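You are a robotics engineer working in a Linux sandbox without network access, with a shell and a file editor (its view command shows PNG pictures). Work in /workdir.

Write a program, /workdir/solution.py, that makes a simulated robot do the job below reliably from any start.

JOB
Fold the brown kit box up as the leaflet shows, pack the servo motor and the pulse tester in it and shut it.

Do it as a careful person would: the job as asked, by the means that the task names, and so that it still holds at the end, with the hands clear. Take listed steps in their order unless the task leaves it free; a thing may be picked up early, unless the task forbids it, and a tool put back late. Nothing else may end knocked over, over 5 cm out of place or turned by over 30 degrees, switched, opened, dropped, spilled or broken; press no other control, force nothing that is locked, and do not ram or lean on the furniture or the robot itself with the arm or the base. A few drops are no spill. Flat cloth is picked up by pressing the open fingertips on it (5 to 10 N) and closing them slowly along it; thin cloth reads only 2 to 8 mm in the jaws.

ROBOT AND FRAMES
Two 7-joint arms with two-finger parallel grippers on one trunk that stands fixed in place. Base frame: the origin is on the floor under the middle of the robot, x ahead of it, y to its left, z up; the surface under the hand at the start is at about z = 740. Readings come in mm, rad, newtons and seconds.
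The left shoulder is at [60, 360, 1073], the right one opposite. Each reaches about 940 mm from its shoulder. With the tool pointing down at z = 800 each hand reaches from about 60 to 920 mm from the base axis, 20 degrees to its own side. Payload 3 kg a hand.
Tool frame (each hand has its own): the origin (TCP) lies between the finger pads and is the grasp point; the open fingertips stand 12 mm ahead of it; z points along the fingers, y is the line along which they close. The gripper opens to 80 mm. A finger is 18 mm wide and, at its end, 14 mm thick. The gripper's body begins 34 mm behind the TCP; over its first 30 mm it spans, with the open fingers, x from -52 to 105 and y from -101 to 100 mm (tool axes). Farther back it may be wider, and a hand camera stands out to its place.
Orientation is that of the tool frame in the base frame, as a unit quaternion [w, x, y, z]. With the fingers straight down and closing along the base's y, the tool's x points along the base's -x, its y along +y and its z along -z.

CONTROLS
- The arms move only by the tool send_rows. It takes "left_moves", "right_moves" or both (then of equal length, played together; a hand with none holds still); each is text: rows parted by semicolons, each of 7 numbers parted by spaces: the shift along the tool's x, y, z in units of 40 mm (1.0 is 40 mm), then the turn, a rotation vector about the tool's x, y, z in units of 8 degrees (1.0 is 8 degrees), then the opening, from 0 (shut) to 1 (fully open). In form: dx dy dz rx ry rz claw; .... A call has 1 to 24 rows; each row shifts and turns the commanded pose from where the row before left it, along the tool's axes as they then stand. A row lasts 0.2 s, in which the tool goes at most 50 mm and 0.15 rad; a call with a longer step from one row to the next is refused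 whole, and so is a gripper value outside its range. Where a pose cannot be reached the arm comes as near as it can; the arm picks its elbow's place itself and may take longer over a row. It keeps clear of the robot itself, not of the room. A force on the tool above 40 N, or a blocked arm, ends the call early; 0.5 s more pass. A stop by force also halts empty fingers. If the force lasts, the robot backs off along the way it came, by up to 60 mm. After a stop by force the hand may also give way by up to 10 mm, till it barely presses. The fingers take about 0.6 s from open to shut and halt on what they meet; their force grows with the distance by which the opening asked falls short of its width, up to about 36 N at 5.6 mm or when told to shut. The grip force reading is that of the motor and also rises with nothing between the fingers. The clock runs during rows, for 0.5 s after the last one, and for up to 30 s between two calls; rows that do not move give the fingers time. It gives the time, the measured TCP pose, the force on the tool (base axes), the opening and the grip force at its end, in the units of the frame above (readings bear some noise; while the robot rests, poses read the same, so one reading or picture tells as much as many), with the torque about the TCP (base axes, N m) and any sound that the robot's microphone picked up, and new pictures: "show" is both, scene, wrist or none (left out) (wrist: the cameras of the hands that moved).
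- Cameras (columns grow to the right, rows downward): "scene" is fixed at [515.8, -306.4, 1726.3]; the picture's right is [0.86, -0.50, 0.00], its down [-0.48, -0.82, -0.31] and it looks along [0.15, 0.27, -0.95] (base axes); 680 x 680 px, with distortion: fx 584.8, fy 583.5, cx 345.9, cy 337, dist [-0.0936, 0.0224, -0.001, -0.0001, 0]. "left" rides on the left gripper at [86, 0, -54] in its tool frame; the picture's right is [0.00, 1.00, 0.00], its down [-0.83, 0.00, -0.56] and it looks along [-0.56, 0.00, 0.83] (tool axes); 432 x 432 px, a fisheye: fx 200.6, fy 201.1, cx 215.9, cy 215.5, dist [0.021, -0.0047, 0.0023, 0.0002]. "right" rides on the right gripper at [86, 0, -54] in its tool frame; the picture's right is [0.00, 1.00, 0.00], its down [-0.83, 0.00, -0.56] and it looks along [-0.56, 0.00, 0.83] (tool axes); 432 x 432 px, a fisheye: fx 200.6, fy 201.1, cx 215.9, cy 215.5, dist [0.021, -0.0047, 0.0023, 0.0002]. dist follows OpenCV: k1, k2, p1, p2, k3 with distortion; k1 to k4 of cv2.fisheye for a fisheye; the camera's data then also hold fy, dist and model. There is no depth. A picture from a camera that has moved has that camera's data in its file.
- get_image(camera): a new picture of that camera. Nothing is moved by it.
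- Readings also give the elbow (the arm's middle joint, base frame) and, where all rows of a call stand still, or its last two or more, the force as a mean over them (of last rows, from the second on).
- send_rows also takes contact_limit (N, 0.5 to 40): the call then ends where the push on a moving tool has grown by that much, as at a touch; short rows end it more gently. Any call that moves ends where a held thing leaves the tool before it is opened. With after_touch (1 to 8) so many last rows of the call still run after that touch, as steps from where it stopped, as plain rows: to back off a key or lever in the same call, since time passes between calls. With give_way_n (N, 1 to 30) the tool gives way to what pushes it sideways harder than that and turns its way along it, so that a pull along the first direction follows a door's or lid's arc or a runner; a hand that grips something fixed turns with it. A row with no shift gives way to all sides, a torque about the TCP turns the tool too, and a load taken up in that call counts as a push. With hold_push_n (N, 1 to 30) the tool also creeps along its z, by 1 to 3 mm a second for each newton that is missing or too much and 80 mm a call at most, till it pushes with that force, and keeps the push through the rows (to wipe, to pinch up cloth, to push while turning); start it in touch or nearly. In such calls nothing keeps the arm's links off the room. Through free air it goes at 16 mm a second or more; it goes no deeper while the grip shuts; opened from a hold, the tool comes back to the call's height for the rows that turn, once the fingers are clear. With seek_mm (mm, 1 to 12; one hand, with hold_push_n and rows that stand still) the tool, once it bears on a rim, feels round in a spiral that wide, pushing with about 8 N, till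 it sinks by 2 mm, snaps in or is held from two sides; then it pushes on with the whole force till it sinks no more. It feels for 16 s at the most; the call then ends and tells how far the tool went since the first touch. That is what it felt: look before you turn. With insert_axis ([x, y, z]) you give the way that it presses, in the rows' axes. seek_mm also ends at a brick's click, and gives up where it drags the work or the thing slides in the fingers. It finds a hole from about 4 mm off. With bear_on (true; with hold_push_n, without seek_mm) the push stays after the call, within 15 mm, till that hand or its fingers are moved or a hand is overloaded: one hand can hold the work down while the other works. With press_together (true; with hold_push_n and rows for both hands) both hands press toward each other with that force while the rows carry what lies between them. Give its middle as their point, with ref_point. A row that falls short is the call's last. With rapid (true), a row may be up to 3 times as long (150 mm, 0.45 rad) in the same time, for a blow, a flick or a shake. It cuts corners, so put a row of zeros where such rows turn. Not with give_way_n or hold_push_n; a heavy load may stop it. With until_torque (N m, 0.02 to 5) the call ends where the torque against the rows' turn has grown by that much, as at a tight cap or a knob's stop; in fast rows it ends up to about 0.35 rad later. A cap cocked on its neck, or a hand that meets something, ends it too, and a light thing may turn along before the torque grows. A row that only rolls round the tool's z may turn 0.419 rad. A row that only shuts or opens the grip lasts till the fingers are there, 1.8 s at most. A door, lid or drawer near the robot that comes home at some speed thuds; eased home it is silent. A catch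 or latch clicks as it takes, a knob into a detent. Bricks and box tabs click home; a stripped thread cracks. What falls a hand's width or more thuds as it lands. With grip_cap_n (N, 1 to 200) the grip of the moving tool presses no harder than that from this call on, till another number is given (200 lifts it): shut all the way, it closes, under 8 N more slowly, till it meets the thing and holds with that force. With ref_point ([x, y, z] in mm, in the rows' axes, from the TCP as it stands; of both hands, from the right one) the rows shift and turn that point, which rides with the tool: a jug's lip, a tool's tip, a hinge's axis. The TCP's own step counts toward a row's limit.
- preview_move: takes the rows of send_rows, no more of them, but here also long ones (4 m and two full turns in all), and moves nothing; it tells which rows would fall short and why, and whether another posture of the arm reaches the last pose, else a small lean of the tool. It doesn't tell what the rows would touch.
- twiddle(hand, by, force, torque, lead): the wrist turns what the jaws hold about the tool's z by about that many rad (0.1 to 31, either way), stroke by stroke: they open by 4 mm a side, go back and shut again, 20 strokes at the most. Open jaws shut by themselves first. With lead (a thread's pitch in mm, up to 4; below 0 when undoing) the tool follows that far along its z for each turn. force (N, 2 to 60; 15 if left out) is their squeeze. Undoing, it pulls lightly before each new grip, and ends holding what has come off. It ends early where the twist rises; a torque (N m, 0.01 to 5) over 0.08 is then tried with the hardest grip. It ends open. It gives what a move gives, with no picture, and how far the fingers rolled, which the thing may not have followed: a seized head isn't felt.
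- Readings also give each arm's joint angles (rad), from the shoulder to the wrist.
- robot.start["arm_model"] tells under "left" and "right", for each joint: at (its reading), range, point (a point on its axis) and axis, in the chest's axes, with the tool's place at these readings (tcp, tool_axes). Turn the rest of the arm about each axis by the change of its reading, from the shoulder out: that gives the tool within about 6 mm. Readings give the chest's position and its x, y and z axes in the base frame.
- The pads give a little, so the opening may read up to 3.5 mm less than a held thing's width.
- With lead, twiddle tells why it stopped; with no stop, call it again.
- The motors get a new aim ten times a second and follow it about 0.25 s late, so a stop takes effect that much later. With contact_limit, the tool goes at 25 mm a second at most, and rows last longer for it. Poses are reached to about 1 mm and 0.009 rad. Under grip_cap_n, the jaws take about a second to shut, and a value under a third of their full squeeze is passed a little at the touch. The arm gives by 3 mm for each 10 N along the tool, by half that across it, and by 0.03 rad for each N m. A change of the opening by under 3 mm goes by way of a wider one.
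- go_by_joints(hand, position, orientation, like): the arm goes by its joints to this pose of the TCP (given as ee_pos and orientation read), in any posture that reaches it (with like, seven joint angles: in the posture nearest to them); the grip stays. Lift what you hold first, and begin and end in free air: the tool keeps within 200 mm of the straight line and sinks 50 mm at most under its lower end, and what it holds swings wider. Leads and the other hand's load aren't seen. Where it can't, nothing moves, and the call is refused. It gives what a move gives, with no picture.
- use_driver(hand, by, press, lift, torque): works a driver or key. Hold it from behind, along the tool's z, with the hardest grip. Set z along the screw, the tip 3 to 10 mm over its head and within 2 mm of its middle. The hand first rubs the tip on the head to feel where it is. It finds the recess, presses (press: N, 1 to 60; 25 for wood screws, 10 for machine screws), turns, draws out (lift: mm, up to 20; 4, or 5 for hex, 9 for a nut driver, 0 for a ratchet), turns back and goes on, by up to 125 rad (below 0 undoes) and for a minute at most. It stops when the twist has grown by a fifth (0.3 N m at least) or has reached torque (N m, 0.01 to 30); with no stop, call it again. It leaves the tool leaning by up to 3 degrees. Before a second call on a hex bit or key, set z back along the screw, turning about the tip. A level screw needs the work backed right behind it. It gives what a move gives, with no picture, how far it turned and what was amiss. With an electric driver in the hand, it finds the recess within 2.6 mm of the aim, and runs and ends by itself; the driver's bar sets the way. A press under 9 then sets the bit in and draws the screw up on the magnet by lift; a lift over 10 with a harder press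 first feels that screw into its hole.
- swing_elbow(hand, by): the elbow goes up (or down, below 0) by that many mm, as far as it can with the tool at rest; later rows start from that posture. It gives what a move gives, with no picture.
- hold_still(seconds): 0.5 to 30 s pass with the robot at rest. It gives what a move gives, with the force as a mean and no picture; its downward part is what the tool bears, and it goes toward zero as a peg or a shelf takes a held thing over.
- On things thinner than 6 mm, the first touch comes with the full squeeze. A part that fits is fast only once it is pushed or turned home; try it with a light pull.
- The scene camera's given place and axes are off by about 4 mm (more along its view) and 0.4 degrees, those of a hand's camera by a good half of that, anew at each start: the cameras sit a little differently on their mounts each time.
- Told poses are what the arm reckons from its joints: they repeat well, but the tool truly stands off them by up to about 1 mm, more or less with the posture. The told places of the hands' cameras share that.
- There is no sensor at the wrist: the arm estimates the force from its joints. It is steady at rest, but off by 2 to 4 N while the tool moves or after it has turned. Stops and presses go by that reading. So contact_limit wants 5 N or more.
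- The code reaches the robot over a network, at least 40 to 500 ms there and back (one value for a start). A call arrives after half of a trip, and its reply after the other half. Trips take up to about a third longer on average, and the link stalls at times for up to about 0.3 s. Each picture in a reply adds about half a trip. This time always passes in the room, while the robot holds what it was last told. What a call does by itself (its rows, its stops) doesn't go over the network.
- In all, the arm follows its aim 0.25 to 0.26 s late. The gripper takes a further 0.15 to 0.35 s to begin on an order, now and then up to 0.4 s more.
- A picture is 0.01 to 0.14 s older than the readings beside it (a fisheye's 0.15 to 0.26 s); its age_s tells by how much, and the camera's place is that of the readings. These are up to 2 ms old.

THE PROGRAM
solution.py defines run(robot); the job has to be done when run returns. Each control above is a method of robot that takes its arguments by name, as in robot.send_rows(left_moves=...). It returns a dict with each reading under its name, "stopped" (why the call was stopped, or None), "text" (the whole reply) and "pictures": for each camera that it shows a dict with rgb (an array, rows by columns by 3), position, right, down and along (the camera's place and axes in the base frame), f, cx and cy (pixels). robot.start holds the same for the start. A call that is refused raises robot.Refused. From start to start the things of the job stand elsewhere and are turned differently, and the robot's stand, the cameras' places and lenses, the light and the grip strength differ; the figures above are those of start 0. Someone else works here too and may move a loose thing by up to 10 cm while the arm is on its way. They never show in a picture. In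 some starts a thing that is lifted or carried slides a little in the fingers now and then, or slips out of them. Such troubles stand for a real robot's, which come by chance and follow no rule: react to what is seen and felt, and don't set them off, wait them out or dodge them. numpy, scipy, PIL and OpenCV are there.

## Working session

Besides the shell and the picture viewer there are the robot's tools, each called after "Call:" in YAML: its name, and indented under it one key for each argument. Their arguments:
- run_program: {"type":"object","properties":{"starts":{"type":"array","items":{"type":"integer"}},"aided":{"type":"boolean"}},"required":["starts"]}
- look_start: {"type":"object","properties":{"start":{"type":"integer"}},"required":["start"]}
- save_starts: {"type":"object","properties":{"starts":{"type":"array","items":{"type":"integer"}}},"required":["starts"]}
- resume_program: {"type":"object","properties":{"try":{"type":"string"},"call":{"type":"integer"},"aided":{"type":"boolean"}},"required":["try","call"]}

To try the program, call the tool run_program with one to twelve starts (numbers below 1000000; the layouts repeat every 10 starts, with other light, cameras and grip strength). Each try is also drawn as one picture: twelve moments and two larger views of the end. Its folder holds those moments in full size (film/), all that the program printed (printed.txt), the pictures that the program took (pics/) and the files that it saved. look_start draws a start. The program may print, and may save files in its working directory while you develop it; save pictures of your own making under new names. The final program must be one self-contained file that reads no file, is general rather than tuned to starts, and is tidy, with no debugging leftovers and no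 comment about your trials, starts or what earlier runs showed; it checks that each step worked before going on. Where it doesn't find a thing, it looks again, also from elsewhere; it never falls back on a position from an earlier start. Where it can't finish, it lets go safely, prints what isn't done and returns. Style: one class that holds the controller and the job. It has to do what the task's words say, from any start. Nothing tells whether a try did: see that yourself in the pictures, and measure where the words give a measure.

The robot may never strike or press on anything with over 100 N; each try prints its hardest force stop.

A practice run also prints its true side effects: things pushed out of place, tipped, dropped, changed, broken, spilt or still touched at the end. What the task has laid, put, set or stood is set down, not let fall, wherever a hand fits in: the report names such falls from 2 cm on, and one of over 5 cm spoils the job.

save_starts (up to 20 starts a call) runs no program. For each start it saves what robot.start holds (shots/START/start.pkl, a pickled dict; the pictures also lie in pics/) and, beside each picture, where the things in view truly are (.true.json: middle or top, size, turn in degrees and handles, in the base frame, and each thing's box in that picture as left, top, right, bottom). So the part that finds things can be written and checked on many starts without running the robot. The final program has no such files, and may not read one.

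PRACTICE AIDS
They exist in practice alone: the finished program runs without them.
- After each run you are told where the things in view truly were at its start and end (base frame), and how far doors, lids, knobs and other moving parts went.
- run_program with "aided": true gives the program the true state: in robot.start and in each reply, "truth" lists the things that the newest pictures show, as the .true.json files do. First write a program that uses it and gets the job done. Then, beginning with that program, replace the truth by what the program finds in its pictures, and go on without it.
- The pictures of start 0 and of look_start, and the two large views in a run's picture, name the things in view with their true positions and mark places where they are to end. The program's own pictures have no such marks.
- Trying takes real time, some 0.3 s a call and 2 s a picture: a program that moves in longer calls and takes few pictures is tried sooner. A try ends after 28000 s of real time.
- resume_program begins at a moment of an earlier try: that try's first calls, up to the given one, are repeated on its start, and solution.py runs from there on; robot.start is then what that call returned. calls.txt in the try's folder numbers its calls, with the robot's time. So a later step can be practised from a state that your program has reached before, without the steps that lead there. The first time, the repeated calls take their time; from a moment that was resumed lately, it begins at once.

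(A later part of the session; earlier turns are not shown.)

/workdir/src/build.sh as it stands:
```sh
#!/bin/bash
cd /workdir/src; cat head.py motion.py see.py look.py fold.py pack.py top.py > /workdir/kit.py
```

```bash
cd /workdir; cat src/see.py src/look.py
```

```text
    # ---- Cameras ----

    def snap(self, *hands):
        """Take pictures with these hands' cameras, fingers open and at rest."""
        self.move(**{hand: [self.aim[hand][:2] + (80.,)] * 3 for hand in hands}, show='wrist')
        for hand in hands:
            self.take_bearings(hand)
        self.views = [self.view(hand, self.reply['pictures'][hand]) for hand in hands]

    def view(self, hand, picture):
        """A picture with its colours reckoned against the mat's, and the gripper masked out."""
        rgb = cv2.GaussianBlur(picture['rgb'].astype(np.float32), (0, 0), 0.6) + 3
        rows, columns = np.indices(rgb.shape[:2])
        across, down = np.abs(columns - picture['cx']) / picture['f'], (rows - picture['cy']) / picture['fy']
        fingers = (down > 0.22) & (across > 0.29) & (across < 0.42 + 1.3 * (down - 0.1))
        valid = (np.hypot(across, down) < 1.1) & (down < 0.66 - 0.17 * across ** 2) & ~fingers
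        red, blue = np.log(rgb[..., 0] / rgb[..., 1]), np.log(rgb[..., 2] / rgb[..., 1])
        mat = valid & (red < -0.08) & (blue < 0.05) & (rgb[..., 1] > 20)
        if mat.sum() < 500:
            raise RuntimeError('the %s camera does not see the table' % hand)
        rgb = rgb / np.median(rgb[mat], axis=0)
        return {'mount': slice(6 * HANDS.index(hand), 6 * HANDS.index(hand) + 6), 'lens': picture,
                'axes': np.array([picture['right'], picture['down'], picture['along']], float),
                'valid': valid.astype(np.float32), 'light': rgb[..., 1], 'warm': rgb[..., 0] - 1.27 * rgb[..., 1],
                'red': red - np.median(red[mat]), 'blue': blue - np.median(blue[mat])}

    def camera(self, view, mounts=None):
        mount = (self.mounts if mounts is None else mounts)[view['mount']]
        axes = Rotation.from_rotvec(mount[3:], degrees=True).as_matrix() @ view['axes']
        return view['lens']['position'] + mount[:3] @ view['axes'], axes

    def project(self, view, points, mounts=None):
        lens, (position, axes) = view['lens'], self.camera(view, mounts)
        seen = (points - position) @ axes.T
        radius = np.hypot(seen[..., 0], seen[..., 1]) + 1e-9
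        angle = np.arctan2(radius, seen[..., 2])
        scale = angle * np.polyval([*lens['dist'][3::-1], 1.], angle ** 2) / radius
        return seen[..., :2] * scale[..., None] * (lens['f'], lens['fy']) + (lens['cx'], lens['cy'])

    @staticmethod
    def sample(image, pixels):
        grid = np.asarray(pixels, np.float32)
        flat = grid if grid.ndim == 3 else grid.reshape(-1, 1, 2)
        return cv2.remap(image.astype(np.float32), flat, None, cv2.INTER_LINEAR).reshape(grid.shape[:-1])

    def from_above(self, view, image, corner=MAP_CORNER, cell=CELL, cells=MAP_CELLS):
        """An image laid out on the table's plane; the first index is along x."""
        plane = np.dstack([*(np.indices(cells) * cell + np.reshape(corner, (2, 1, 1))), np.full(cells, TABLE)])
        return self.sample(image * view['valid'], self.project(view, plane))

    def shadow(self, view, points):
        """Where points fall on the table's plane as this camera sees them."""
        position = self.camera(view)[0]
        drop = np.maximum(position[2] - points[..., 2:], 20.)
        return position[:2] + (points[..., :2] - position[:2]) * (position[2] - TABLE) / drop

    @staticmethod
    def paint(shapes, corner=MAP_CORNER, cell=CELL, cells=MAP_CELLS):
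        """A map of the convex hulls of sets of points."""
        image = np.zeros(cells, np.uint8)
        for shape in shapes:
            indices = np.round((np.asarray(shape)[:, :2] - corner) / cell * 8).astype(np.int32)
            cv2.fillConvexPoly(image, cv2.convexHull(indices[:, ::-1].copy()), 1, shift=3)
        return image

    @staticmethod
    def lookup(table_map, points):
        indices = np.round((np.asarray(points)[..., :2] - MAP_CORNER) / CELL).astype(int)
        indices = np.clip(indices, 0, np.subtract(MAP_CELLS, 1))
        return table_map[indices[..., 0], indices[..., 1]]

    @staticmethod
    def is_mat(view):
        return (np.abs(view['red']) < 0.16) & (np.abs(view['blue']) < 0.25)

    @staticmethod
    def cardness(view):
        """From -1 for what cannot be card to 1 for what looks like it."""
        orange = view['red'] - view['blue']
        return np.clip(np.minimum.reduce([(orange - 0.47) / 0.08, (view['red'] - 0.27) / 0.1,
                                          (1.7 - view['light']) / 0.2, (view['blue'] + 0.75) / 0.1]), -1., 1.)

    # ---- The table ----

    def find_edge(self):
        """Fit a line to where the mat begins."""
        points = []
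        for view in self.views:
            warm = self.from_above(view, view['warm'], cell=1., cells=(400, 1200))[:, ::8]
            mat = self.from_above(view, self.is_mat(view), cell=1., cells=(400, 1200))[:, ::8] > 0.5
            for column in np.flatnonzero(np.abs(MAP_CORNER[1] + 8 * np.arange(150) - view['lens']['position'][1]) < 260):
                runs = np.flatnonzero(np.convolve(mat[8:, column], np.ones(10), 'valid') == 10) + 8
                if len(runs):
                    fall = np.maximum(-np.diff(warm[runs[0] - 5:runs[0] + 4, column]), 0.) ** 2 + 1e-9
                    points.append(MAP_CORNER + (runs[0] - 4.5 + np.arange(8) @ fall / fall.sum(), 8 * column))
        if len(points) < 20:
            raise RuntimeError("the table's edge is not in view")
        x, y = np.transpose(points)
        trials = [np.abs(x - slope * y - (x - slope * y)[:, None]) < 2.5 for slope in np.arange(-0.2, 0.2, 0.005)]
        on_line = max((row for trial in trials for row in trial), key=np.sum)
        slope, start = np.polyfit(y[on_line], x[on_line], 1)
        self.edge = np.array([start - RIM, 0., -np.degrees(np.arctan(slope))])

    def map_clutter(self):
        """Strike from the clutter what shows as bare mat, tape or a part of the job."""
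        bare = np.zeros(MAP_CELLS, np.uint8)
        for view in self.views:
            tape = (view['red'] > 0.2) & (view['blue'] < -0.2)
            bare |= self.from_above(view, self.is_mat(view) | tape) > 0.5
        job = [self.shadow(view, shape) for view in self.views for shape in self.box_shapes() + self.item_shapes()]
        bare |= cv2.dilate(self.paint(job), np.ones((11, 11), np.uint8))
        self.clutter &= 1 - cv2.morphologyEx(bare, cv2.MORPH_CLOSE, np.ones((7, 7), np.uint8))

    @staticmethod
    def room(occupied):
        """Map of the distance to the nearest occupied cell."""
        return CELL * np.minimum(cv2.distanceTransform(1 - occupied, cv2.DIST_L2, 5), 500.)

    # ---- The things to pack ----

    def block(self, name, place=None):
        """Corners of a thing's body at a place, or of all of it where it was last seen."""
        size, more = ITEMS[name]
        corners = np.array([(u, v, w) for u in (-0.5, 0.5) for v in (-0.5, 0.5) for w in (0., 1.)])
        if place is None:
            return self.point(corners * np.add(size, (2 * more, 2 * more, 0.)), self.items[name])
        return self.point(corners * size, place)

    def item_shapes(self, but=None):
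        return [self.block(name) for name in self.items if name != but]

    def see_item(self, name):
        """Look for a thing in the newest pictures; True if it is there."""
        found = []
        for view in self.views:
            grey = (0.17 - np.hypot(view['red'] - SERVO_GREY[0], view['blue'] - SERVO_GREY[1])) / 0.06
            if name == 'servo motor':
                score = np.clip(np.minimum(grey, (1.3 - view['light']) / 0.2), -1., 1.)
            else:
                score = np.clip(np.maximum((view['blue'] - view['red'] / 2 - 0.3) / 0.1, np.minimum(grey, 0.)), -1., 1.)
            mask = cv2.morphologyEx(np.uint8(self.from_above(view, score) > 0.2), cv2.MORPH_CLOSE, np.ones((3, 3)))
            _, _, boxes, middles = cv2.connectedComponentsWithStats(mask)
            for (_, _, *size, area), middle in zip(boxes, MAP_CORNER + CELL * middles[:, ::-1]):
                if 800 < area * CELL ** 2 < 6500 and max(size) * CELL < 115 and self.edge[0] < middle[0] < 950:
                    found.append(self.fit_item(name, view, score, middle))
        found = [(fit - np.linalg.norm(place[:2] - where[:2]) / 2500, place) for fit, place, where in found if fit > 0.55]
        if found:
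            self.items[name] = max(found, key=lambda pair: pair[0])[1]
        return bool(found)

    def fit_item(self, name, view, score, middle):
        """Match a thing's outline to a blob; gives the overlap, the place and the camera's position."""
        corner, cells, slack = middle - 75., (151, 151), 14
        patch = self.from_above(view, score, corner, 1., cells)
        position = self.camera(view)[0]
        place = np.append(middle + (position[:2] - middle) * 9 / (position[2] - TABLE), 0.)
        for yaws in (np.arange(0., 180., 6.), np.arange(-5., 5.1, 1.)):
            matches = []
            for yaw in place[2] + yaws:
                shape = self.shadow(view, self.block(name, (*place[:2], yaw)))
                outline = self.paint([shape], corner, 1., cells)[slack:-slack, slack:-slack].astype(np.float32)
                _, best, _, (j, i) = cv2.minMaxLoc(cv2.matchTemplate(patch, outline, cv2.TM_CCORR))
                matches.append((best, yaw, i, j, outline))
            _, yaw, i, j, outline = max(matches, key=lambda match: match[0])
            place = np.array([place[0] + 0.92 * (i - slack), place[1] + 0.92 * (j - slack), yaw])
        blob = patch[i:i + len(outline), j:j + len(outline)] > 0.2
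        return np.sum(blob & (outline > 0)) / np.sum(blob | (outline > 0)), place, position

    # ---- The box ----

    @staticmethod
    def cut_pieces():
        """The blank as convex pieces: (panel, outline counter-clockwise)."""
        pieces = [(name, half + [(-u, v) for u, v in half[::-1]]) for name, half in MIDDLE_OUTLINES.items()]
        for name, outline in SIDE_OUTLINES.items():
            for side, points in (('far ', outline), ('near ', [(-u, v) for u, v in outline[::-1]])):
                pieces.append(('inner wall' if name == 'tab' else side + name, points))
        return [(name, np.array(outline)) for name, outline in pieces]

    def panels(self, place, folds):
        """For each panel, the turn and shift that take it from the flat blank to the base frame."""
        frames = {'base': (turn(Z, place[2]), np.append(place[:2], TABLE))}
        for name, (parent, outward, distance) in HINGES.items():
            fold, crease = turn(np.cross(outward, Z), folds[name]), distance * outward + CARD / 2 * Z
            axes, shift = frames[parent]
            frames[name] = axes @ fold, shift + axes @ (crease - fold @ crease)
        return frames

    def box_shapes(self, place=None):
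        frames = self.panels(self.box if place is None else place, self.folds)
        return [np.insert(outline, 2, CARD / 2, axis=1) @ frames[name][0].T + frames[name][1]
                for name, outline in self.pieces]

    def depths(self, frames, origin, rays):
        """How far each ray goes till it meets the card (inf if it never does)."""
        nearest = np.full(len(rays), np.inf)
        for name, outline in self.pieces:
            axes, shift = frames[name]
            sides = np.roll(outline, -1, axis=0) - outline
            normals = np.vstack([np.insert(sides[:, ::-1] * (1, -1), 2, 0., axis=1), Z, -Z])
            limits = np.append(np.sum(normals[:-2, :2] * outline, axis=1), (CARD, 0.))
            slopes = (normals @ axes.T) @ rays.T + 1e-12
            reach = (limits - normals @ ((origin - shift) @ axes))[:, None] / slopes
            enter = np.where(slopes < 0, reach, 0.).max(axis=0)
            leave = np.where(slopes > 0, reach, np.inf).min(axis=0)
            nearest = np.where(enter < leave, np.minimum(nearest, enter), nearest)
        return nearest

    def rim_points(self):
        """Points along the edges of both faces of every piece: panel, flat position, direction."""
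        names, points, directions = [], [], []
        for name, outline in self.pieces:
            for start, end in zip(outline, np.roll(outline, -1, axis=0)):
                length = np.linalg.norm(end - start)
                count = int(length / 6)
                for share, face in [((i + 0.5) / count, face) for i in range(count) for face in (0., CARD)]:
                    names.append(name)
                    points.append((*start + share * (end - start), face))
                    directions.append((*(end - start) / length, 0.))
        return np.array(names), np.array(points), np.array(directions)

    @staticmethod
    def carried(frames, names, points):
        placed = np.zeros(points.shape)
        for name, (axes, shift) in frames.items():
            placed[names == name] = points[names == name] @ axes.T + shift
        return placed

    def contours(self, view, frames, names, points, directions):
        """The rim points that lie on a visible contour: their indices, pixels and outward normals,
        and whether more card lies behind them."""
        origin = self.camera(view)[0]
        placed = self.carried(frames, names, points)
        distance = np.linalg.norm(placed - origin, axis=1)
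        rays = (placed - origin) / distance[:, None]
        aside = np.cross(rays, self.carried(frames, names, points + directions) - placed)
        aside *= 0.001 / (np.linalg.norm(aside, axis=1, keepdims=True) + 1e-9)
        one, other = self.depths(frames, origin, np.vstack([rays + aside, rays - aside])).reshape(2, -1) - distance
        pixels = self.project(view, placed)
        normals = self.project(view, origin + rays + aside * np.where(one > other, 1., -1.)[:, None]) - pixels
        normals /= np.linalg.norm(normals, axis=1, keepdims=True) + 1e-12
        keep = np.flatnonzero((np.abs(np.minimum(one, other)) < 4) & (np.maximum(one, other) > 6)
                              & (self.sample(view['valid'], pixels) > 0.99))
        return keep, pixels[keep], normals[keep], np.isfinite(np.maximum(one, other))[keep]

    def profiles(self, image, pixels, normals, offsets):
        """Samples of an image across a contour, each averaged a little along it."""
        across = pixels[:, None] + offsets[:, None] * normals[:, None]
        along = normals[:, None, ::-1] * (1, -1)
        return np.mean([self.sample(image, across + step * along) for step in (-1.2, 0., 1.2)], axis=0)

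    def match_outline(self, view, pixels, normals, width):
        """How far out the step from card to mat lies from each contour pixel (nan if there is none)."""
        offsets = np.arange(-width - 2.5, width + 2.6, 0.5)
        warm, red, valid = (self.profiles(view[key], pixels, normals, offsets) for key in ('warm', 'red', 'valid'))
        fall = warm[:, 3:-7] + warm[:, 4:-6] - warm[:, 6:-4] - warm[:, 7:-3]
        fits = (red[:, :-10] > 0.3) & (np.abs(red[:, 10:]) < 0.17) & (valid[:, :-10] * valid[:, 10:] > 0.99)
        peaks = fits[:, 1:-1] & (fall[:, 1:-1] >= fall[:, :-2]) & (fall[:, 1:-1] > fall[:, 2:])
        merit = np.where(peaks, fall[:, 1:-1] / (1 + (offsets[6:-6] / width) ** 2), 0.)
        best, each = merit.argmax(axis=1), np.arange(len(pixels))
        before, top, after = (fall[each, best + k] for k in range(3))
        found = offsets[6:-6][best] + 0.25 * (after - before) / np.maximum(2 * top - before - after, 1e-6)
        return np.where(merit[each, best] > 0.08, found, np.nan)

    def fit_box(self, loose, widths, calibrate=False):
        """Fit the box's place and folds to its outline against the mat; gives the share that fits.

        With calibrate the cameras' places on their mounts are refined too.
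        """
        rim = self.rim_points()
        state = np.concatenate([self.box, list(self.folds.values()), self.mounts])
        prior, count = state.copy(), len(HINGES)
        weight = np.diag(np.concatenate([[1e-4] * 3, [0.03 if name in loose else 1. for name in HINGES], np.zeros(12)]))
        weight[-12:, -12:] = self.mount_weight * (1. if calibrate else 1e6)

        def frames(values):
            return self.panels(values[:3], dict(zip(HINGES, values[3:3 + count])))

        def offsets(values, matches):
            placed = self.carried(frames(values), *rim[:2])
            return np.concatenate([np.sum((self.project(view, placed[keep], values[-12:]) - target) * normals, axis=1)
                                   for view, keep, target, normals in matches])

        for width in widths:
            matches, expected = [], 0
            for view in self.views:
                keep, pixels, normals, backed = self.contours(view, frames(state), *rim)
                on_table = self.shadow(view, self.carried(frames(state), *rim[:2])[keep])[:, 0] > self.edge[0] + 15
                keep, pixels, normals = (array[on_table & ~backed] for array in (keep, pixels, normals))
                if len(keep):
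                    found = self.match_outline(view, pixels, normals, width)
                    good = np.isfinite(found)
                    matches.append((view, keep[good], (pixels + found[:, None] * normals)[good], normals[good]))
                    expected += len(keep)
            if sum(len(match[1]) for match in matches) < 30:
                return 0.
            errors = offsets(state, matches)
            slopes = np.transpose([(offsets(state + 0.01 * unit, matches) - errors) / 0.01 for unit in np.eye(len(state))])
            step = np.zeros(len(state))
            for _ in range(6):
                trust = 1. / (1 + ((errors + slopes @ step) / (width / 5)) ** 2)
                normal = slopes.T @ (trust[:, None] * slopes) + weight
                step = -np.linalg.solve(normal, slopes.T @ (trust * errors) + weight @ (state - prior))
            state = state + step
            self.box, self.mounts = state[:3], state[-12:]
            self.folds = dict(zip(HINGES, state[3:3 + count]))
        share = np.sum(np.abs(errors + slopes @ step) < 1.2) / expected
        if calibrate and share > 0.55:
            self.mount_weight = np.linalg.inv(np.linalg.inv(normal)[-12:, -12:])
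        else:
            self.mounts = prior[-12:]
        return share

    def search_box(self, around, distance, yaws):
        """Coarse search for the place at which the box covers the most card."""
        frames = self.panels(np.zeros(3), self.folds)
        names, points, _ = self.rim_points()
        middles = {name: np.append(outline.mean(axis=0), CARD / 2) for name, outline in self.pieces[::-1]}
        inside = 0.85 * points[::5] + 0.15 * np.array([middles[name] for name in names[::5]])
        spots = self.carried(frames, names[::5], inside) - TABLE * Z
        spots = spots[spots[:, 2] < 70]
        maps = [cv2.GaussianBlur(self.from_above(view, self.cardness(view)), (0, 0), 2) for view in self.views]
        best = np.array(around, float)
        for reach, step, turns in ((distance, 10., np.arange(-yaws, yaws + 1, 5.)), (9., 3., np.arange(-4., 4.1, 1.))):
            steps = np.arange(-reach, reach + 1, step)
            shifts = np.array([(x, y, 0.) for x in steps for y in steps])
            trials = []
            for yaw in best[2] + turns:
                placed = self.point(spots, (*best[:2], yaw)) + shifts[:, None]
                scores = sum(self.lookup(card, self.shadow(view, placed)).sum(axis=1) for view, card in zip(self.views, maps))
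                trials.append((scores.max(), *best[:2] + shifts[scores.argmax(), :2], yaw))
            best = np.array(max(trials)[1:])
        self.box = best

    # ---- Looking ----

    def survey(self, station):
        self.fly(**{hand: (np.append(spot, TABLE + TIP + OVER_LID), facing(0), 80.) for hand, spot in zip(HANDS, station)})
        self.snap(*HANDS)

    def find_blank(self):
        """Find the table's edge and the blank, whose known outline also shows how the cameras sit."""
        for station in STATIONS:
            self.survey(station)
            overview = self.views
            self.find_edge()
            self.search_box(self.by_edge(170., -110.), 220., 35.)
            if self.fit_box((), (8., 4., 3.)) < 0.45:
                continue
            self.hover(75., -205., HOVER)
            self.views = self.views + overview
            if self.fit_box((), (8., 5., 4., 3., 3.), calibrate=True) > 0.55:
                self.views = overview
                self.find_edge()
                return
        raise RuntimeError('the blank is nowhere to be seen')

    def find_items(self, *names):
        """Survey the table, from other stations too if need be, till these things are seen."""
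        for station in STATIONS:
            self.survey(station)
            names = [name for name in names if not self.see_item(name)]
            self.map_clutter()
            if not names:
                return
        raise RuntimeError('the %s is nowhere to be seen' % names[0])

    def hover(self, front, back, height):
        """Take pictures from over two spots on the box's middle line."""
        self.fly(**{hand: self.nearer(hand, self.at((10., v, height or self.headroom(hand)), facing(SIDEWAYS[hand])))
                    for hand, v in zip(HANDS, (front, back))})
        self.lower_elbows()
        self.snap(*HANDS)

    def look(self, *changed):
        """See where the box stands and how far these panels are folded."""
        self.hover(75., -300. if self.folds['inner wall'] > 70 else -205., None)
        self.read_box(changed)

    def read_box(self, changed):
        pass
```

```bash
cd /workdir; cat src/fold.py
```

```text
    # ---- Sliding the box ----

    def by_edge(self, inset, y):
        """The place square to the table's edge whose middle lies that far in from it."""
        x0, y0, yaw = self.edge
        return np.append(self.point((inset, y - y0, 0.), self.edge)[:2], yaw)

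    def lid_place(self):
        """Where the lid is folded: no farther to the right than lets the left hand reach the lid's root."""
        across = self.edge[0] + 50. - SHOULDER['left'][0]
        return self.by_edge(33., SHOULDER['left'][1] + 160. - np.sqrt((REACH - 10) ** 2 - across ** 2))

    def tray_place(self):
        """Where the walls are folded, midway between the arms; the near side overhangs."""
        return self.by_edge(41., self.lid_place()[1] - 85.)

    def stands_at(self, place, inset=3., along=12., yaw=1.5):
        u, v = self.local(self.box, place)
        return abs(u) < inset and abs(v) < along and abs(self.box[2] - place[2]) < yaw

    def glide(self, start, goal):
        """Places from start to goal, easing in and out."""
        count = int((np.linalg.norm(goal[:2] - start[:2]) + 6 * abs(goal[2] - start[2])) / 12) + 2
        return [start + (goal - start) * t for t in (1 - np.cos(np.linspace(0, np.pi, count + 1)[1:])) / 2]

    def slide_blank(self, goal):
        """Clamp the flat blank end to end between the shut fingers and slide it."""
        start = self.box.copy()
        while np.linalg.norm(self.point((-12., FRONT_END + 17, 0.), start)[:2] - SHOULDER['left']) > REACH:
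            start[:2] += 2 * ray(start[2] + 90)
            if start[1] > SHOULDER['left'][1]:
                raise RuntimeError('the blank is out of reach')
        heights = dict.fromkeys(HANDS, 0.)

        def jaw(hand, place, gap, up=0.):
            v = FRONT_END + 9 + gap if hand == 'left' else FLAP_END - 9 - gap
            return self.at((-8., v, heights[hand] + up), facing(SIDEWAYS[hand]), 0., place=place)

        for up in (70., 25., 8.):
            self.move(up / 3 + 2, left=[jaw('left', start, 8., up)], right=[jaw('right', self.box, 8., up)])
        for hand, place in (('left', start), ('right', self.box)):
            if self.go(hand, jaw(hand, place, 8., -4.), step=1.5, contact_limit=7.):
                heights[hand] = self.reply[hand + '_ee_pos'][2] - TABLE - TIP
            if heights[hand] > 2:
                raise RuntimeError('the %s fingers came down on something' % hand)
            self.go(hand, jaw(hand, place, 8., 0.8))
        slack = self.force('left') - self.force('right')
        for gap in (-1.5, -2.3, -3.1):
            self.move(4., **{hand: [jaw(hand, start, gap, 0.8)] for hand in HANDS})
            if (self.force('left') - self.force('right') - slack)[:2] @ ray(start[2] + 90) > 9:
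                break
        self.move(**{hand: [jaw(hand, place, gap, 0.8) for place in self.glide(start, goal)] for hand in HANDS})
        self.move(5., **{hand: [jaw(hand, goal, 8., 1.)] for hand in HANDS})
        self.box = goal

    def drag_tray(self, goal):
        """Pinch the finished front wall and drag the box by it."""
        self.approach(left=self.at((0., 83., 30.), facing(0), 40.))
        if not 5 < self.grip('left', 0., grip_cap_n=200.) < 15:
            raise RuntimeError('the front wall is not between the fingers')
        self.go('left', *[self.at((0., 83., 30.), facing(0), 0., place=place) for place in self.glide(self.box, goal)])
        self.grip('left', 40.)
        self.box = goal

    def push_onto_table(self, goal):
        """Push the shut box by its near wall till none of it overhangs."""
        def fingers(place, gap):
            return self.at((-92. - gap, 0., 18.), facing(0), place=place)

        self.park('left')
        self.approach(right=fingers(self.box, 10.))
        self.go('right', fingers(self.box, 0.), *[fingers(place, 0.) for place in self.glide(self.box, goal)],
                fingers(goal, 12.), step=8.)
        self.box = goal

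    # ---- Folding ----

    def scoop(self, crease, outward, length, angle, tilt, depth=12., push=2., lean=0.):
        """The right hand's outer pad under the free edge of a panel that stands at that angle."""
        def plane(a):
            cos, sin = ray(a)
            return cos * outward + sin * Z, cos * Z - sin * outward

        along, inward = plane(angle)
        edge = np.asarray(crease) + length * along - 1.5 * inward
        along, inward = plane(max(angle, 90 - tilt))
        axes = turn(np.cross(Z, outward), tilt) @ turn(X, lean) @ facing(90)
        return self.at(edge - depth * along + push * inward, axes, part=(0., -40. * outward[0], TIP))

    def fold_far(self, crease, length, held, v, fold, lean):
        """Fold a panel that lies on the table: rock the card over the table's edge to get under it."""
        pivot = np.array([-self.local(self.point((0., held[1], 0.)), self.edge)[0], 0., 0.])

        def rocked(spot, rock):
            return pivot + turn(Y, -rock) @ (np.asarray(spot) - pivot)

        def holder(rock, depth):
            return self.sunk('left', self.at(rocked((*held, 3.), rock), turn(Y, -rock) @ facing(-90)), depth)

        def finger(rock, angle, depth, push=2., tilt=18.):
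            return self.scoop(rocked((crease, v, 1.5), rock), X, length, angle, tilt, depth, push, lean)

        rock = 9.
        room = rocked((crease + length, v, 1.5), rock)[2] - 8.3 - 9 * ray(lean)[1]
        deepest = room / ray(18)[0]
        ready = finger(rock, rock, deepest, -12.)
        self.approach(left=self.shifted(holder(0., 0.), up=6), right=self.shifted(ready, up=10))
        self.move(5., left=[holder(0., 0.)] + [holder(a, 4.) for a in np.linspace(0., rock, 4)], right=[ready])
        self.go('right', finger(rock, rock, deepest, 3.), step=5.)
        shares = span(0., 1., 0.21)
        self.move(left=[holder(rock * (1 - t), 4 + 4 * t) for t in shares],
                  right=[finger(rock * (1 - t), rock + (38 - rock) * t, deepest + (12 - deepest) * t, 4.)
                         for t in shares])
        self.bear('left', 24.)
        self.crease(lambda angle, tilt: finger(0., angle, 12. if angle < 60 else 10., tilt=tilt), 38., 18., *fold)

    def fold_near(self, crease, length, v, fold, lean):
        """Fold a panel that overhangs the table's edge."""
        def finger(angle, tilt, push=2.):
            return self.scoop((-crease, v, 1.5), -X, length, angle, tilt, 14. if angle < 60 else 12., push, lean)

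        self.approach(right=finger(0., 25., -8.))
        self.crease(finger, 0., 25., *fold)

    def crease(self, finger, start, tilt, most, last_tilt):
        """Sweep a panel over, hold it there, and let it come back on the finger."""
        def path(angles):
            return [finger(a, np.interp(a, [120., most], [tilt, last_tilt])) for a in angles]

        self.go('right', *path([start, *span(start, most, 9.)] + [most] * 10), *path(span(most, 0.46 * most, 9.)))

    def fold_side(self, side):
        if side == 'far':
            self.fold_far(81.5, 48., (-28., 58.), -58., (160., 25.), 0.)
        else:
            self.press('left', self.at((5., 97., 3.), facing(-180)), 22.)
            self.fold_near(81.5, 48., -62., (156., 25.), 0.)

    def fold_wing(self, side):
        if side == 'far':
            self.fold_far(77., 39.5, (-23., -153.), -258., (175., 6.), 15.)
        else:
            self.press('left', self.at((12., -160., 3.), facing(-90), 40.), 22.)
            self.fold_near(77., 39.5, -262., (175., 6.), 15.)

    def fold_ears(self, end, least):
        """Swing each ear in with one finger, then pinch it against its side wall."""
        if end == 'back':
            hand, forward, gap = 'right', -Y, 12.
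            self.press('left', self.at((5., 97., 3.), facing(-180)), 22.)
        else:
            hand, forward, gap = 'left', Y, 15.
            self.press('right', self.at((0., -58., 3.), facing(90)), 22.)
        for ear, inward in (('far %s ear' % end, -X), ('near %s ear' % end, X)):
            if self.folds[ear] >= least:
                continue

            def finger(out, across, swing, opening, up=0.):
                cos, sin = ray(swing)
                along, ahead = cos * forward + sin * inward, cos * inward - sin * forward
                cos, sin = ray(np.interp(swing, [8., 50.], [4., 18.]))
                x_axis, z_axis = -cos * ahead - sin * Z, sin * ahead - cos * Z
                y_axis = np.cross(z_axis, x_axis)
                spot = (83. + out) * forward + (across - 83.5) * inward + (13. + up) * Z
                part = (-9., np.sign(y_axis @ along) * (opening / 2 + 7), TIP)
                return self.at(spot, np.column_stack([x_axis, y_axis, z_axis]), opening, part)

            arc = [finger(*44 * ray(a - 2), max(a, 8.), 50.) for a in np.linspace(0., 90., 12)]
            pinch, loose = finger(-29., gap + 7.5, 90., gap), finger(-29., 36., 90., 44.)
            self.approach(**{hand: finger(44., -22., 8., 50.)})
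            self.go(hand, *arc, finger(-29., 36., 90., 42.), pinch, pinch, pinch, step=12.)
            self.go(hand, loose, loose, finger(0., 42., 90., 50., 4.), finger(10., 42., 90., 50., 60.), step=20.)
            self.go(hand, self.over(self.aim[hand], HOVER))

    def lift_end(self, hand, edge, angle, u, lean, depth, push=2.):
        """A leaning hand's far finger under the free edge (v, height) of a panel at one end."""
        sign = 1. if hand == 'left' else -1.
        cos, sin = ray(max(angle, 90 - lean))
        v, height = np.asarray(edge) - depth * np.array([sign * cos, sin]) + push * np.array([-sign * sin, cos])
        return self.at((u, v, height), turn(X, -sign * lean) @ facing(SIDEWAYS[hand]), part=(-9., sign * 47., TIP))

    def raise_front(self):
        """Swing the front wall up by its overhanging corner and tip its top over the ears."""
        def finger(angle, push=2.):
            crease, length = ((86.5, 1.5), 101.5) if angle <= 100 else ((84., 50.), 52.)
            slope = angle if angle <= 100 else angle + (180 - angle) / 8
            return self.lift_end('left', crease + length * ray(slope) + 1.5 * ray(slope - 90), slope, -58., 25., 15., push)

        self.press('right', self.at((0., -58., 3.), facing(90)), 22.)
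        self.approach(left=finger(0., -10.))
        self.go('left', *map(finger, [*span(0., 100., 8.), *span(100., 170., 9.)]))
        self.go('left', *map(finger, [*span(170., 100., 9.), *span(100., 50., 9.)]), finger(50., -20.))

    def lock_front(self):
        """Roll the inner wall down over the ears and press on the wall's top till the tabs click."""
        def fingers(angle):
            lean = np.interp(angle, [215., 262.], [20., 0.])
            crease = np.array([np.interp(angle, [100., 190.], [83., 79.5]), np.interp(angle, [100., 190.], [55., 49.5])])
            if angle < 160:
                length, opening, pad = np.interp(angle, [100., 160.], [32., 40.]), 44., -36.
            else:
                length = np.interp(angle, [160., 220.], [26., 30.])
                opening = np.clip((90.5 - crease[0] - length * ray(angle)[0] - ray(angle)[1]) / ray(lean)[0], 0., 44.)
                pad = -opening / 2
            spot = (40., *crease + length * ray(angle) + ray(angle - 90))
            return self.at(spot, turn(X, -lean) @ facing(0), opening, (0., pad, TIP))

        def astride(v, height, opening):
            return self.at((40., v, height), facing(0), opening)

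        start = 100. if self.folds['inner wall'] < 35 else 165.
        self.press('right', self.at((0., -58., 3.), facing(90)), 22.)
        self.approach(left=self.shifted(fingers(start), v=60, up=-6))
        self.go('left', fingers(start), *map(fingers, span(start, 230., 8.)), astride(80., 16., 31.), step=15.)
        self.heard = ''
        self.grip('left', 20.)
        self.go('left', astride(83., 12., 11.), astride(83., 9., 11.), step=5.)
        for _ in range(2):
            self.grip('left', 0., grip_cap_n=200.)
            self.go('left', self.sunk('left', astride(83., 7., 0.), 8.), step=4.)
            self.bear('left', 30.)
            for cap in (15., 8., 4.):
                self.grip('left', 0., grip_cap_n=cap)
            if self.heard.count('click') > 1:
                break
        self.go('left', astride(83., 9., 0.), step=5.)
        self.grip('left', 30., grip_cap_n=200.)

    @staticmethod
    def on_lid(wall, slope, length, out=1.5):
        """(v, height) of a spot on the lid's outside; wall and slope are angles from flat."""
        spot = (86.5, 1.5) + 48 * ray(wall) + length * ray(slope) + out * ray(slope - 90)
        return spot * (-1., 1.)

    def hold_front(self, newtons):
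        """Press on the front wall's top, leaning away from the lid's path."""
        self.press('left', self.at((0., 83., 51.5), turn(X, -35) @ facing(-90), 50., (9., 0., TIP)), newtons)

    def raise_back(self):
        """Swing the lid over till the back wall stands upright; both spring half way back."""
        def by_edge(slope, push=2.5):
            wall = np.interp(slope, [0., 15., 60., 135.], [0., 8., 33., 88.])
            lean = np.interp(slope, [5., 30., 80., 135.], [25., 42., 42., 25.])
            depth = np.interp(slope, [0., 30.], [14., 18.])
            return self.lift_end('right', self.on_lid(wall, slope, 202.5), slope, -53., lean, depth, push)

        def fingertips(v, height, lean):
            return self.at((0., v, max(height, 11.)), turn(X, lean) @ facing(90), 40., (-9., 0., TIP))

        def from_behind(slope):
            wall = np.interp(slope, [0., 60., 135.], [0., 38., 88.])
            length = np.interp(slope, [0., 20., 50., 135.], [167., 156., 140., 146.])
            return fingertips(*self.on_lid(wall, slope, length), np.interp(slope, [0., 40., 80., 135.], [25., 42., 42., 25.]))

        self.hold_front(15.)
        if self.folds['flap'] < 20:
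            finger, start = by_edge, by_edge(0., -10.)
        else:
            finger, start = from_behind, fingertips(-336., 11., 25.)
        self.approach(right=start)
        self.go('right', finger(0.), step=10.)
        self.folds.update({'back wall': 37., 'lid': 17.})
        self.go('right', *map(finger, span(0., 135., 4.5)))
        self.go('right', *map(finger, span(135., 42., 5.)), self.shifted(finger(42.), v=-50))

    def lay_lid_down(self):
        """Lay the lid back on the table, which backs it while its wings are creased."""
        def finger(slope, gap=0.):
            wall = np.interp(slope, [8., 54.], [0., 37.])
            return self.at((0., *self.on_lid(wall, slope, 180., -1.5 - gap)), facing(90), 40., (9., 0., TIP))

        slope = self.folds['back wall'] + self.folds['lid']
        self.hold_front(15.)
        self.approach(right=finger(slope, 30.))
        self.go('right', *map(finger, [*span(slope, 0., 4.)] + [0.] * 10), *map(finger, span(0., 25., 6.)))
        self.folds.update({'back wall': 1., 'lid': 4.})

    def fold_flap(self):
        def finger(angle, push=2.):
            edge = ((297.5, 1.5) + 39.5 * ray(angle) + 1.5 * ray(angle - 90)) * (-1., 1.)
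            return self.lift_end('right', edge, angle, -53., 25., 12., push)

        self.press('left', self.at((12., -160., 3.), facing(-90), 40.), 22.)
        self.approach(right=finger(0., -10.))
        self.go('right', *map(finger, [*span(0., 100., 9.), *span(100., 45., 9.)]), finger(45., -20.))

    def shut_lid(self):
        """The right hand cradles back wall and lid and lowers them; the left tucks the flap in."""
        def behind(slope):
            wall = np.interp(slope, [54., 100.], [37., 68.])
            return self.at((0., *self.on_lid(wall, slope, 148.)), turn(X, 35) @ facing(0), part=(0., 101., -34.))

        def fingertip(slope):
            wall, lean = np.interp(slope, [100., 135.], [68., 88.]), np.interp(slope, [100., 135.], [35., 45.])
            return self.at((0., *self.on_lid(wall, slope, 82.)), turn(X, lean) @ facing(0), part=(0., 54., TIP))

        def cradle(ajar):
            """The rear finger holds the back wall upright and the front one the lid that far open."""
            offset = 1.5 - ray(ajar + 90) @ (-2., -16.5)
            lean = ajar + np.degrees(np.arcsin(offset / 80))
            return self.at((0., -88.5, 33.), turn(X, lean) @ facing(0), part=(0., -40., TIP))

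        def tucker(v, height):
            return self.at((0., v, height), turn(X, -30) @ facing(-90), 50., (-9., 0., TIP))

        def on_flap(ajar, fold):
            return tucker(*(-86.5, 49.5) + 163 * ray(ajar) + 25 * ray(ajar - fold) + 1.5 * ray(ajar - fold + 90))

        self.hold_front(10.)
        start = self.shifted(behind(54.), v=-35)
        above = self.shifted(start, v=-40, up=90)
        self.go('right', self.over(above, OVER_LID), above, start)
        self.go('right', *map(behind, span(48., 100., 6.)), *map(fingertip, span(97., 135., 5.5)), cradle(41.))
        self.go('left', self.shifted(self.aim['left'], up=20), self.shifted(self.aim['left'], v=70, up=30), step=20.)
        self.go('right', *map(cradle, span(41., 22., 4.)))
        self.go('left', self.shifted(on_flap(22., 35.), v=40, up=10), on_flap(22., 35.),
                *[on_flap(22., fold) for fold in span(35., 98., 9.5)], step=20.)
        self.move(left=[on_flap(18., 101.), on_flap(14., 104.), tucker(75., 64.), tucker(76., 64.)],
                  right=[cradle(ajar) for ajar in (18., 14., 12., 10.)])
        self.go('left', tucker(90., 66.), tucker(130., 100.), step=15.)
        self.go('right', *map(cradle, (7., 4., 1., -1., -2., -2.)))
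        self.go('right', self.shifted(cradle(-2.), v=-8, up=8), self.shifted(cradle(-2.), v=-40, up=70),
                self.shifted(cradle(-2.), v=-220, up=120), step=20.)
```

```bash
cd /workdir; cat src/pack.py src/top.py; cat dev.py; cat build.sh lg.sh
```

```text
    # ---- Packing ----

    def hand_for(self, name):
        left, right = (np.linalg.norm(self.items[name][:2] - SHOULDER[hand]) for hand in HANDS)
        return 'left' if left < max(REACH, right + 30) else 'right'

    def reaches(self, hand, spots, margin=0.):
        """Whether the upright hand can work at these spots on the table."""
        depth = (spots - self.edge[:2]) @ ray(self.edge[2])
        return (np.linalg.norm(spots - SHOULDER[hand], axis=-1) < REACH - margin) & (depth < DEPTH - margin)

    def grasp_for(self, hand, name):
        """Yaw and opening for a grasp across a thing, or along it if the fingers have no room."""
        walls = [shape for shape in self.box_shapes() if shape[:, 2].max() > TABLE + 8]
        room = self.room(self.paint(walls + self.item_shapes(but=name)) | self.clutter)
        x, y, yaw = self.items[name]
        easiest, grasps = 0.8 * SIDEWAYS[hand], []
        for quarter, opening in ((0., 66.), (90., 80.)):
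            angle = easiest + (yaw + quarter - easiest + 90) % 180 - 90
            fingers = (x, y) + np.outer((-1, 1), ray(angle + 90)) * (opening / 2 + 7)
            grasps.append((min(self.lookup(room, fingers).min(), 13.), angle, opening))
        return max(grasps, key=lambda grasp: grasp[0])[1:]

    def look_closely(self, hand, name):
        """Look at a thing from just over it; True if it still lies where it was last seen."""
        before = self.items[name]
        self.park(HANDS[hand == 'left'])
        axes = facing(self.grasp_for(hand, name)[0])
        self.fly(**{hand: self.nearer(hand, self.at((0., 0., 105.), axes, part=(-35., 0., TIP), place=(*before[:2], 0.)))})
        self.snap(hand)
        if not self.see_item(name):
            self.find_items(name)
            return False
        return np.linalg.norm(self.items[name][:2] - before[:2]) < 25

    def take_hold(self, hand, name, waypoint, newtons):
        self.go(hand, self.shifted(waypoint, up=28))
        if self.go(hand, waypoint, step=5., contact_limit=8.):
            raise RuntimeError('the fingers came down on something')
        if self.grip(hand, 0., grip_cap_n=newtons) < 12:
            raise RuntimeError('the %s is not between the fingers' % name)
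        self.carrying = hand

    def release(self, hand):
        self.carrying = None
        self.grip(hand, min(80., self.reply[hand + '_opening'] + 16), grip_cap_n=200.)

    def draw_near(self, hand, name):
        """Reach for a far thing with leaning fingers and drag it toward the shoulder."""
        spot = self.items[name][:2]
        distance = np.linalg.norm(spot - SHOULDER[hand])
        bearing = np.degrees(np.arctan2(*(spot - SHOULDER[hand])[::-1]))
        corners = self.block(name)[:, :2]
        heading = min(np.linspace(max(bearing - 25, -40.), bearing + 25, 11), key=lambda a: np.ptp(corners @ ray(a + 90)))
        axes = turn(Z, heading) @ turn(Y, -27) @ facing(180)
        grasp = spot - max(distance - 860, 2.) * ray(heading)

        def fingers(back, height, opening):
            return self.at((*grasp - back * ray(bearing), height), axes, opening, place=np.zeros(3))

        self.fly(**{hand: fingers(60., 100., 80.)})
        self.take_hold(hand, name, fingers(0., 11., 80.), 12.)
        back = max(distance - REACH + 22, 30.)
        self.go(hand, fingers(back, 12., 0.), step=20.)
        self.release(hand)
        self.grip(hand, 80.)
        self.items[name][:2] -= back * ray(bearing)

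    def pick_up(self, name):
        """Take hold of a thing, drawing it nearer first if need be; gives the hand that has it."""
        for _ in range(2 * TRIES):
            hand = self.hand_for(name)
            if not self.look_closely(hand, name):
                continue
            if not self.reaches(hand, self.items[name][:2]):
                self.draw_near(hand, name)
                continue
            yaw, opening = self.grasp_for(hand, name)
            grasp = self.at((0., 0., 7.), facing(yaw), opening, place=(*self.items[name][:2], 0.))
            self.go(hand, self.over(grasp, 105.))
            self.take_hold(hand, name, grasp, 20.)
            return hand
        raise RuntimeError('the %s cannot be reached' % name)

    def set_down(self, hand, goal):
        """Carry a thing low, rising only where it has to pass a wall, and set it down."""
        start = self.aim[hand]
        walls = [shape for shape in self.box_shapes() if shape[:, 2].max() > TABLE + 20]
        room = self.room(self.paint(walls))
        spin = Rotation.from_matrix(start[1].T @ goal[1]).as_rotvec()
        path = []
        for t in np.linspace(0., 1., int(np.linalg.norm(goal[0] - start[0]) / 30) + 2):
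            position = start[0] + t * (goal[0] - start[0])
            axes = start[1] @ Rotation.from_rotvec(min(1.6 * t, 1.) * spin).as_matrix()
            path.append(self.over((position, axes, 0.), np.interp(self.lookup(room, position), [85., 130.], [72., 40.])))
        self.go(hand, *path, self.shifted(goal, up=24), step=32.)
        self.go(hand, goal, step=5., contact_limit=7.)
        self.release(hand)

    def way(self, goal):
        """Shapes that the box and the hands pass over till the box is finished."""
        def strip(place, u, v_from, v_to):
            return self.point([(a, b, 0.) for a in (-u, u) for b in (v_from, v_to)], place)

        tray, lid = self.tray_place(), self.lid_place()
        shapes = [np.vstack(pair) for pair in zip(self.box_shapes(), self.box_shapes(goal))]
        shapes += [strip(lid, 90., FLAP_END, 112.), strip(lid, 200., -318., -198.)]
        if self.folds['front wall'] < 20:
            fingers = [strip(place, 25., FLAP_END - 28, FRONT_END + 28) for place in (self.box, goal)]
            shapes += [np.vstack(fingers), strip(tray, 215., -118., 2.), strip(tray, 120., -198., 198.)]
        return shapes

    def is_aside(self, name, goal):
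        outline = self.paint([self.block(name)]) > 0
        return self.is_packed(name) or self.room(self.paint(self.way(goal)))[outline].min() > 3

    def free_spot(self, hand, name, goal):
        spots = MAP_CORNER + CELL * np.dstack(np.indices(MAP_CELLS))
        room = self.room(self.paint(self.way(goal) + self.item_shapes(but=name)) | self.clutter)
        merit = np.minimum(room, 58.) - np.linalg.norm(spots - self.items[name][:2], axis=2) / 30
        merit[~self.reaches(hand, spots, 12.) | (room < 44)] = -np.inf
        if not np.isfinite(merit.max()):
            raise RuntimeError('there is no room for the ' + name)
        return spots.reshape(-1, 2)[merit.argmax()]

    def set_aside(self, name, goal):
        hand = self.pick_up(name)
        position, axes, _ = self.aim[hand]
        self.set_down(hand, (np.append(self.free_spot(hand, name, goal), position[2] - 1), axes, 0.))

    def is_packed(self, name):
        """Whether a thing lies in the box, clear of where the wings and the flap come down."""
        u, v = np.transpose([self.local(corner) for corner in self.block(name)])
        return self.folds['inner wall'] > 70 and max(np.abs(u)) < 72 and -84 < min(v) and max(v) < 71

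    def pack(self, name):
        taken = [self.local(self.items[other]) for other in ITEMS if other != name and self.is_packed(other)]
        spots = [np.array([u, v]) for u in (0., -28., 28.) for v in (28., -38.)]
        spot = max(spots, key=lambda spot: min([62.] + [np.linalg.norm(spot - other) for other in taken]))
        hand = self.pick_up(name)
        self.set_down(hand, self.at((*spot, CARD + 6), facing(SIDEWAYS[hand]), 0.))

    def look_for(self, name):
        self.look()
        if not self.see_item(name):
            self.find_items(name)

    # ---- The job ----

    def achieve(self, task, done, action, check):
        """Do an action and check on it, till its result is seen."""
        for _ in range(TRIES):
            if done():
                return
            try:
                action()
            except (RuntimeError, self.robot.Refused) as trouble:
                print('While trying to %s: %s' % (task, trouble))
                self.let_go()
            check()
        if not done():
            raise RuntimeError('could not ' + task)

    def nearest_first(self):
        return sorted(ITEMS, key=lambda name: np.linalg.norm(self.items[name][:2] - SHOULDER['left']))

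    def shift_box(self, goal):
        """Clear the way and move the box, unless a last look finds that it has been moved."""
        for name in self.nearest_first():
            self.achieve('set the %s aside' % name, partial(self.is_aside, name, goal),
                         partial(self.set_aside, name, goal), partial(self.find_items, name))
        before = self.box.copy()
        if self.folds['front wall'] < 20:
            self.hover(FRONT_END + 17, FLAP_END - 17, 70.)
            self.read_box(())
            mover = self.slide_blank
        else:
            self.look()
            mover = self.drag_tray
        if self.stands_at(before, 15., 15., 4.):
            mover(goal)

    def bring(self, goal):
        self.find_items(*ITEMS)
        self.achieve('bring the box to the edge', partial(self.stands_at, goal), partial(self.shift_box, goal), self.look)

    def fold(self, action, place, limits, *also):
        """Fold till these panels rest within their limits, with the box at that place if one is given."""
        def attempt():
            if place is not None and not self.stands_at(place, 5., 25., 3.):
                self.bring(place)
            action()

        self.achieve('fold the ' + ' and the '.join(limits),
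                     lambda: all(low <= self.folds[name] <= high for name, (low, high) in limits.items()),
                     attempt, partial(self.look, *limits, *also))

    def fold_box(self):
        tray, lid = self.tray_place(), self.lid_place()
        for side in ('far', 'near'):
            self.fold(partial(self.fold_side, side), tray, {side + ' side': (68., 110.)},
                      side + ' front ear', side + ' back ear')
        for end, least in (('back', 82.), ('front', 72.)):
            self.fold(partial(self.fold_ears, end, least), tray,
                      {'%s %s ear' % (side, end): (least, 130.) for side in ('far', 'near')})
        self.fold(self.raise_front, tray, {'front wall': (35., 100.)}, 'wall top', 'inner wall')
        self.fold(self.lock_front, None, {'front wall': (80., 100.), 'wall top': (55., 120.), 'inner wall': (75., 125.)})
        self.fold(self.raise_back, lid, {'back wall': (25., 100.)}, 'lid')
        self.fold(self.lay_lid_down, lid, {'back wall': (-5., 8.), 'lid': (-8., 12.)})
        for side in ('far', 'near'):
            self.fold(partial(self.fold_wing, side), lid, {side + ' wing': (88., 130.)})
        self.fold(self.fold_flap, lid, {'flap': (38., 100.)})
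        self.fold(self.raise_back, lid, {'back wall': (25., 100.)}, 'lid')

    def work(self):
        self.find_blank()
        self.fold_box()
        self.to_do.remove('fold the box')
        self.find_items(*ITEMS)
        for name in self.nearest_first():
            self.achieve('pack the ' + name, partial(self.is_packed, name), partial(self.pack, name),
                         partial(self.look_for, name))
            self.to_do.remove('pack the ' + name)
        self.fold(self.shut_lid, None, {'back wall': (78., 100.), 'lid': (84., 105.)}, 'flap')
        self.to_do.remove('shut the box')
        goal = self.by_edge(108., self.box[1])
        self.achieve('push the box onto the table', partial(self.stands_at, goal, 20., 60., 20.),
                     partial(self.push_onto_table, goal), self.look)

    def run(self):
        try:
            self.work()
            print('The box is folded, packed and shut.')
        except (RuntimeError, self.robot.Refused) as trouble:
            print('Stopped: %s. Still to do: %s.' % (trouble, ', '.join(self.to_do) or 'push the box onto the table'))
            self.let_go()


def run(robot):
    KitBoxJob(robot).run()
import sys, pickle, glob, time, traceback
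from kit import *
np.set_printoptions(precision=1,suppress=True,linewidth=220)
SHORT={n:''.join(w[0] for w in n.split()) for n in HINGES}; SHORT.update({'flap':'flap','lid':'lid','far wing':'fwing','near wing':'nwing'})
def myname(n):
    n=n.replace('brown kit box','').strip() or 'box'
    return n.replace('left','far').replace('right','near').replace('lid flap','flap').replace('lid wing','wing')
class Spy:
    def __init__(s,robot,n=0):
        s.r=robot; s.start=robot.start; s.Refused=robot.Refused; s.n=n; s.T={}; s.fresh=set(); s.note(robot.start)
    def note(s,rep):
        s.fresh=set()
        for t in rep.get('truth',[]) or []: s.T[myname(t['name'])]=t; s.fresh.add(myname(t['name']))
    def __getattr__(s,name):
        def call(**k):
            s.n+=1
            rep=getattr(s.r,name)(**k); s.note(rep)
            if name=='get_image': return rep
            fr=[f.name for f in traceback.extract_stack()[:-1] if f.filename.endswith('kit.py') and f.name not in('send','move','go','run','work','achieve','attempt','fold','fold_box')]
            o=f"  [{s.n} t={rep['time_s']:.0f}] {'>'.join(fr[-2:])}"
            for h in HANDS:
                if h+'_moves' in k or k.get('hand')==h: o+=f" {h[0]}{np.array(rep[h+'_ee_pos'])} F{np.array(rep[h+'_wrist_force'])} o{rep[h+'_opening']:.0f}"
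            extra=[l for l in rep['text'].split('\n') if l and not l.startswith(('time_s','left_','right_','chest','left joints','right joints','truth','stops so far'))]
            print(o,' | '.join(extra)[:300])
            return rep
        return call
class Dev(KitBoxJob):
    use_truth=True; skip=0; stop_after=999; scene=()
    def __init__(s,robot,n=0):
        super().__init__(Spy(robot,n)); s.aided='truth' in robot.start; s.top=0; s.depth=0
    def state(s): return {k:pickle.loads(pickle.dumps(getattr(s,k))) for k in('aim','mounts','mount_weight','edge','box','folds','items','clutter')}
    def true_box(s):
        b=s.robot.T['box']; return np.array(b['centre'][:2]+[b['yaw']%360-180])
    def true_folds(s): return {n:s.robot.T[n]['now'] if n in s.robot.T else 0. for n in HINGES}
    def snap(s,*hands):
        super().snap(*hands); s.seen=set(s.robot.fresh); s.shot=s.robot.n
    def dump(s,kind,before,**k):
        pickle.dump(dict(kind=kind,state=before,pictures={HANDS[v['mount'].start//6]:v['lens'] for v in s.views},T=s.robot.T,seen=s.seen,**k),open('%s_%04d_%s.pkl'%(kind,s.shot,k.get('name','x')[:1]),'wb'))
    def read_box(s,changed):
        before=s.state(); t0=time.process_time()
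        if s.aided:
            for cam in('scene','left','right'):
                if (set(changed)|{'box'})-s.seen: s.robot.get_image(camera=cam); s.seen|=s.robot.fresh
        s.dump('box',before,changed=changed)
        if s.aided and s.use_truth:
            s.folds=s.true_folds(); s.box=s.true_box()
            share=s.fit_box((),(5.,3.,3.)); d=s.box-s.true_box()
            s.folds=s.true_folds()
            if np.abs(d*(1,1,2.5)).max()>3.5: s.box=s.true_box()
            print('LOOK share %.2f'%share,'err',d,'missing',set(changed)-s.seen)
        else: super().read_box(changed)
        print('BOX',s.box,' '.join('%s=%.0f'%(SHORT[n],a) for n,a in s.folds.items() if abs(a)>1.5),'cpu %.1f'%(time.process_time()-t0))
        if s.aided and not s.use_truth:
            T=s.true_folds(); print('ERR',s.box-s.true_box(),' '.join('%s:%+.0f%s'%(SHORT[n],a-T[n],'' if n in s.seen else '?') for n,a in s.folds.items() if abs(a-T[n])>2.5))
    def see_item(s,name):
        s.dump('item',s.state(),name=name)
        ok=super().see_item(name); o=f'ITEM {name} {ok} {s.items.get(name)}'
        if s.aided and name in s.seen:
            t=s.robot.T[name]; tr=np.array(t['centre'][:2]+[t['yaw']],float); o+=f' truth {tr} tilt {t["tilt"]}'
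            if s.use_truth and len(s.views)==1 and(not ok or np.linalg.norm(s.items[name][:2]-tr[:2])>4 or abs((s.items[name][2]-tr[2]+90)%180-90)>12):
                s.items[name]=tr; ok=True; o+=' OVERRIDE'
        print(o); return ok
    def find_blank(s):
        if s.skip: return
        super().find_blank(); print('EDGE',s.edge,'BOX',s.box,s.true_box() if s.aided else '')
    def find_items(s,*names):
        if s.depth==0 and s.top<s.skip: return
        super().find_items(*names)
    def achieve(s,task,done,action,check):
        if s.depth==0:
            s.top+=1
            if s.top<s.skip: return
            if s.top>s.stop_after: raise SystemExit
            pickle.dump((s.robot.n,s.state()),open('top_%02d.pkl'%s.top,'wb'))
            print(f'=== step {s.top} at call {s.robot.n}: {task}')
        else: print('==',task)
        s.depth+=1
        try: super().achieve(task,done,action,check)
        finally: s.depth-=1
def play(robot,resume=None,cls=Dev,**k):
    sys.stdout=open('log.txt','w',buffering=1); n=0
    if resume: n,state=pickle.load(open(glob.glob('/workdir/runs/%s*/top_%02d.pkl'%resume)[0],'rb'))
    j=cls(robot,n); j.__dict__.update(k)
    if resume: j.__dict__.update(state); j.skip=resume[1]
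    try: j.run()
    except SystemExit: pass
    except Exception: traceback.print_exc(file=sys.stdout); j.let_go()
    sys.stdout=sys.__stdout__
#!/bin/bash
# lg.sh RUN [START]
for d in /workdir/runs/$1_start${2:-*}; do echo "##### $d"; grep -aE '^[^ ]|^ +File|stopped|heard|reach' $d/log.txt | grep -av 'changed by as much' | grep -av '^== ' | sed -E 's/ cpu [0-9.]+//; s/missing set\(\)//; s/\(the readings are.*//; s/; the commanded pose.*//' | cut -c1-${3:-210}; donecat: build.sh: No such file or directory
```

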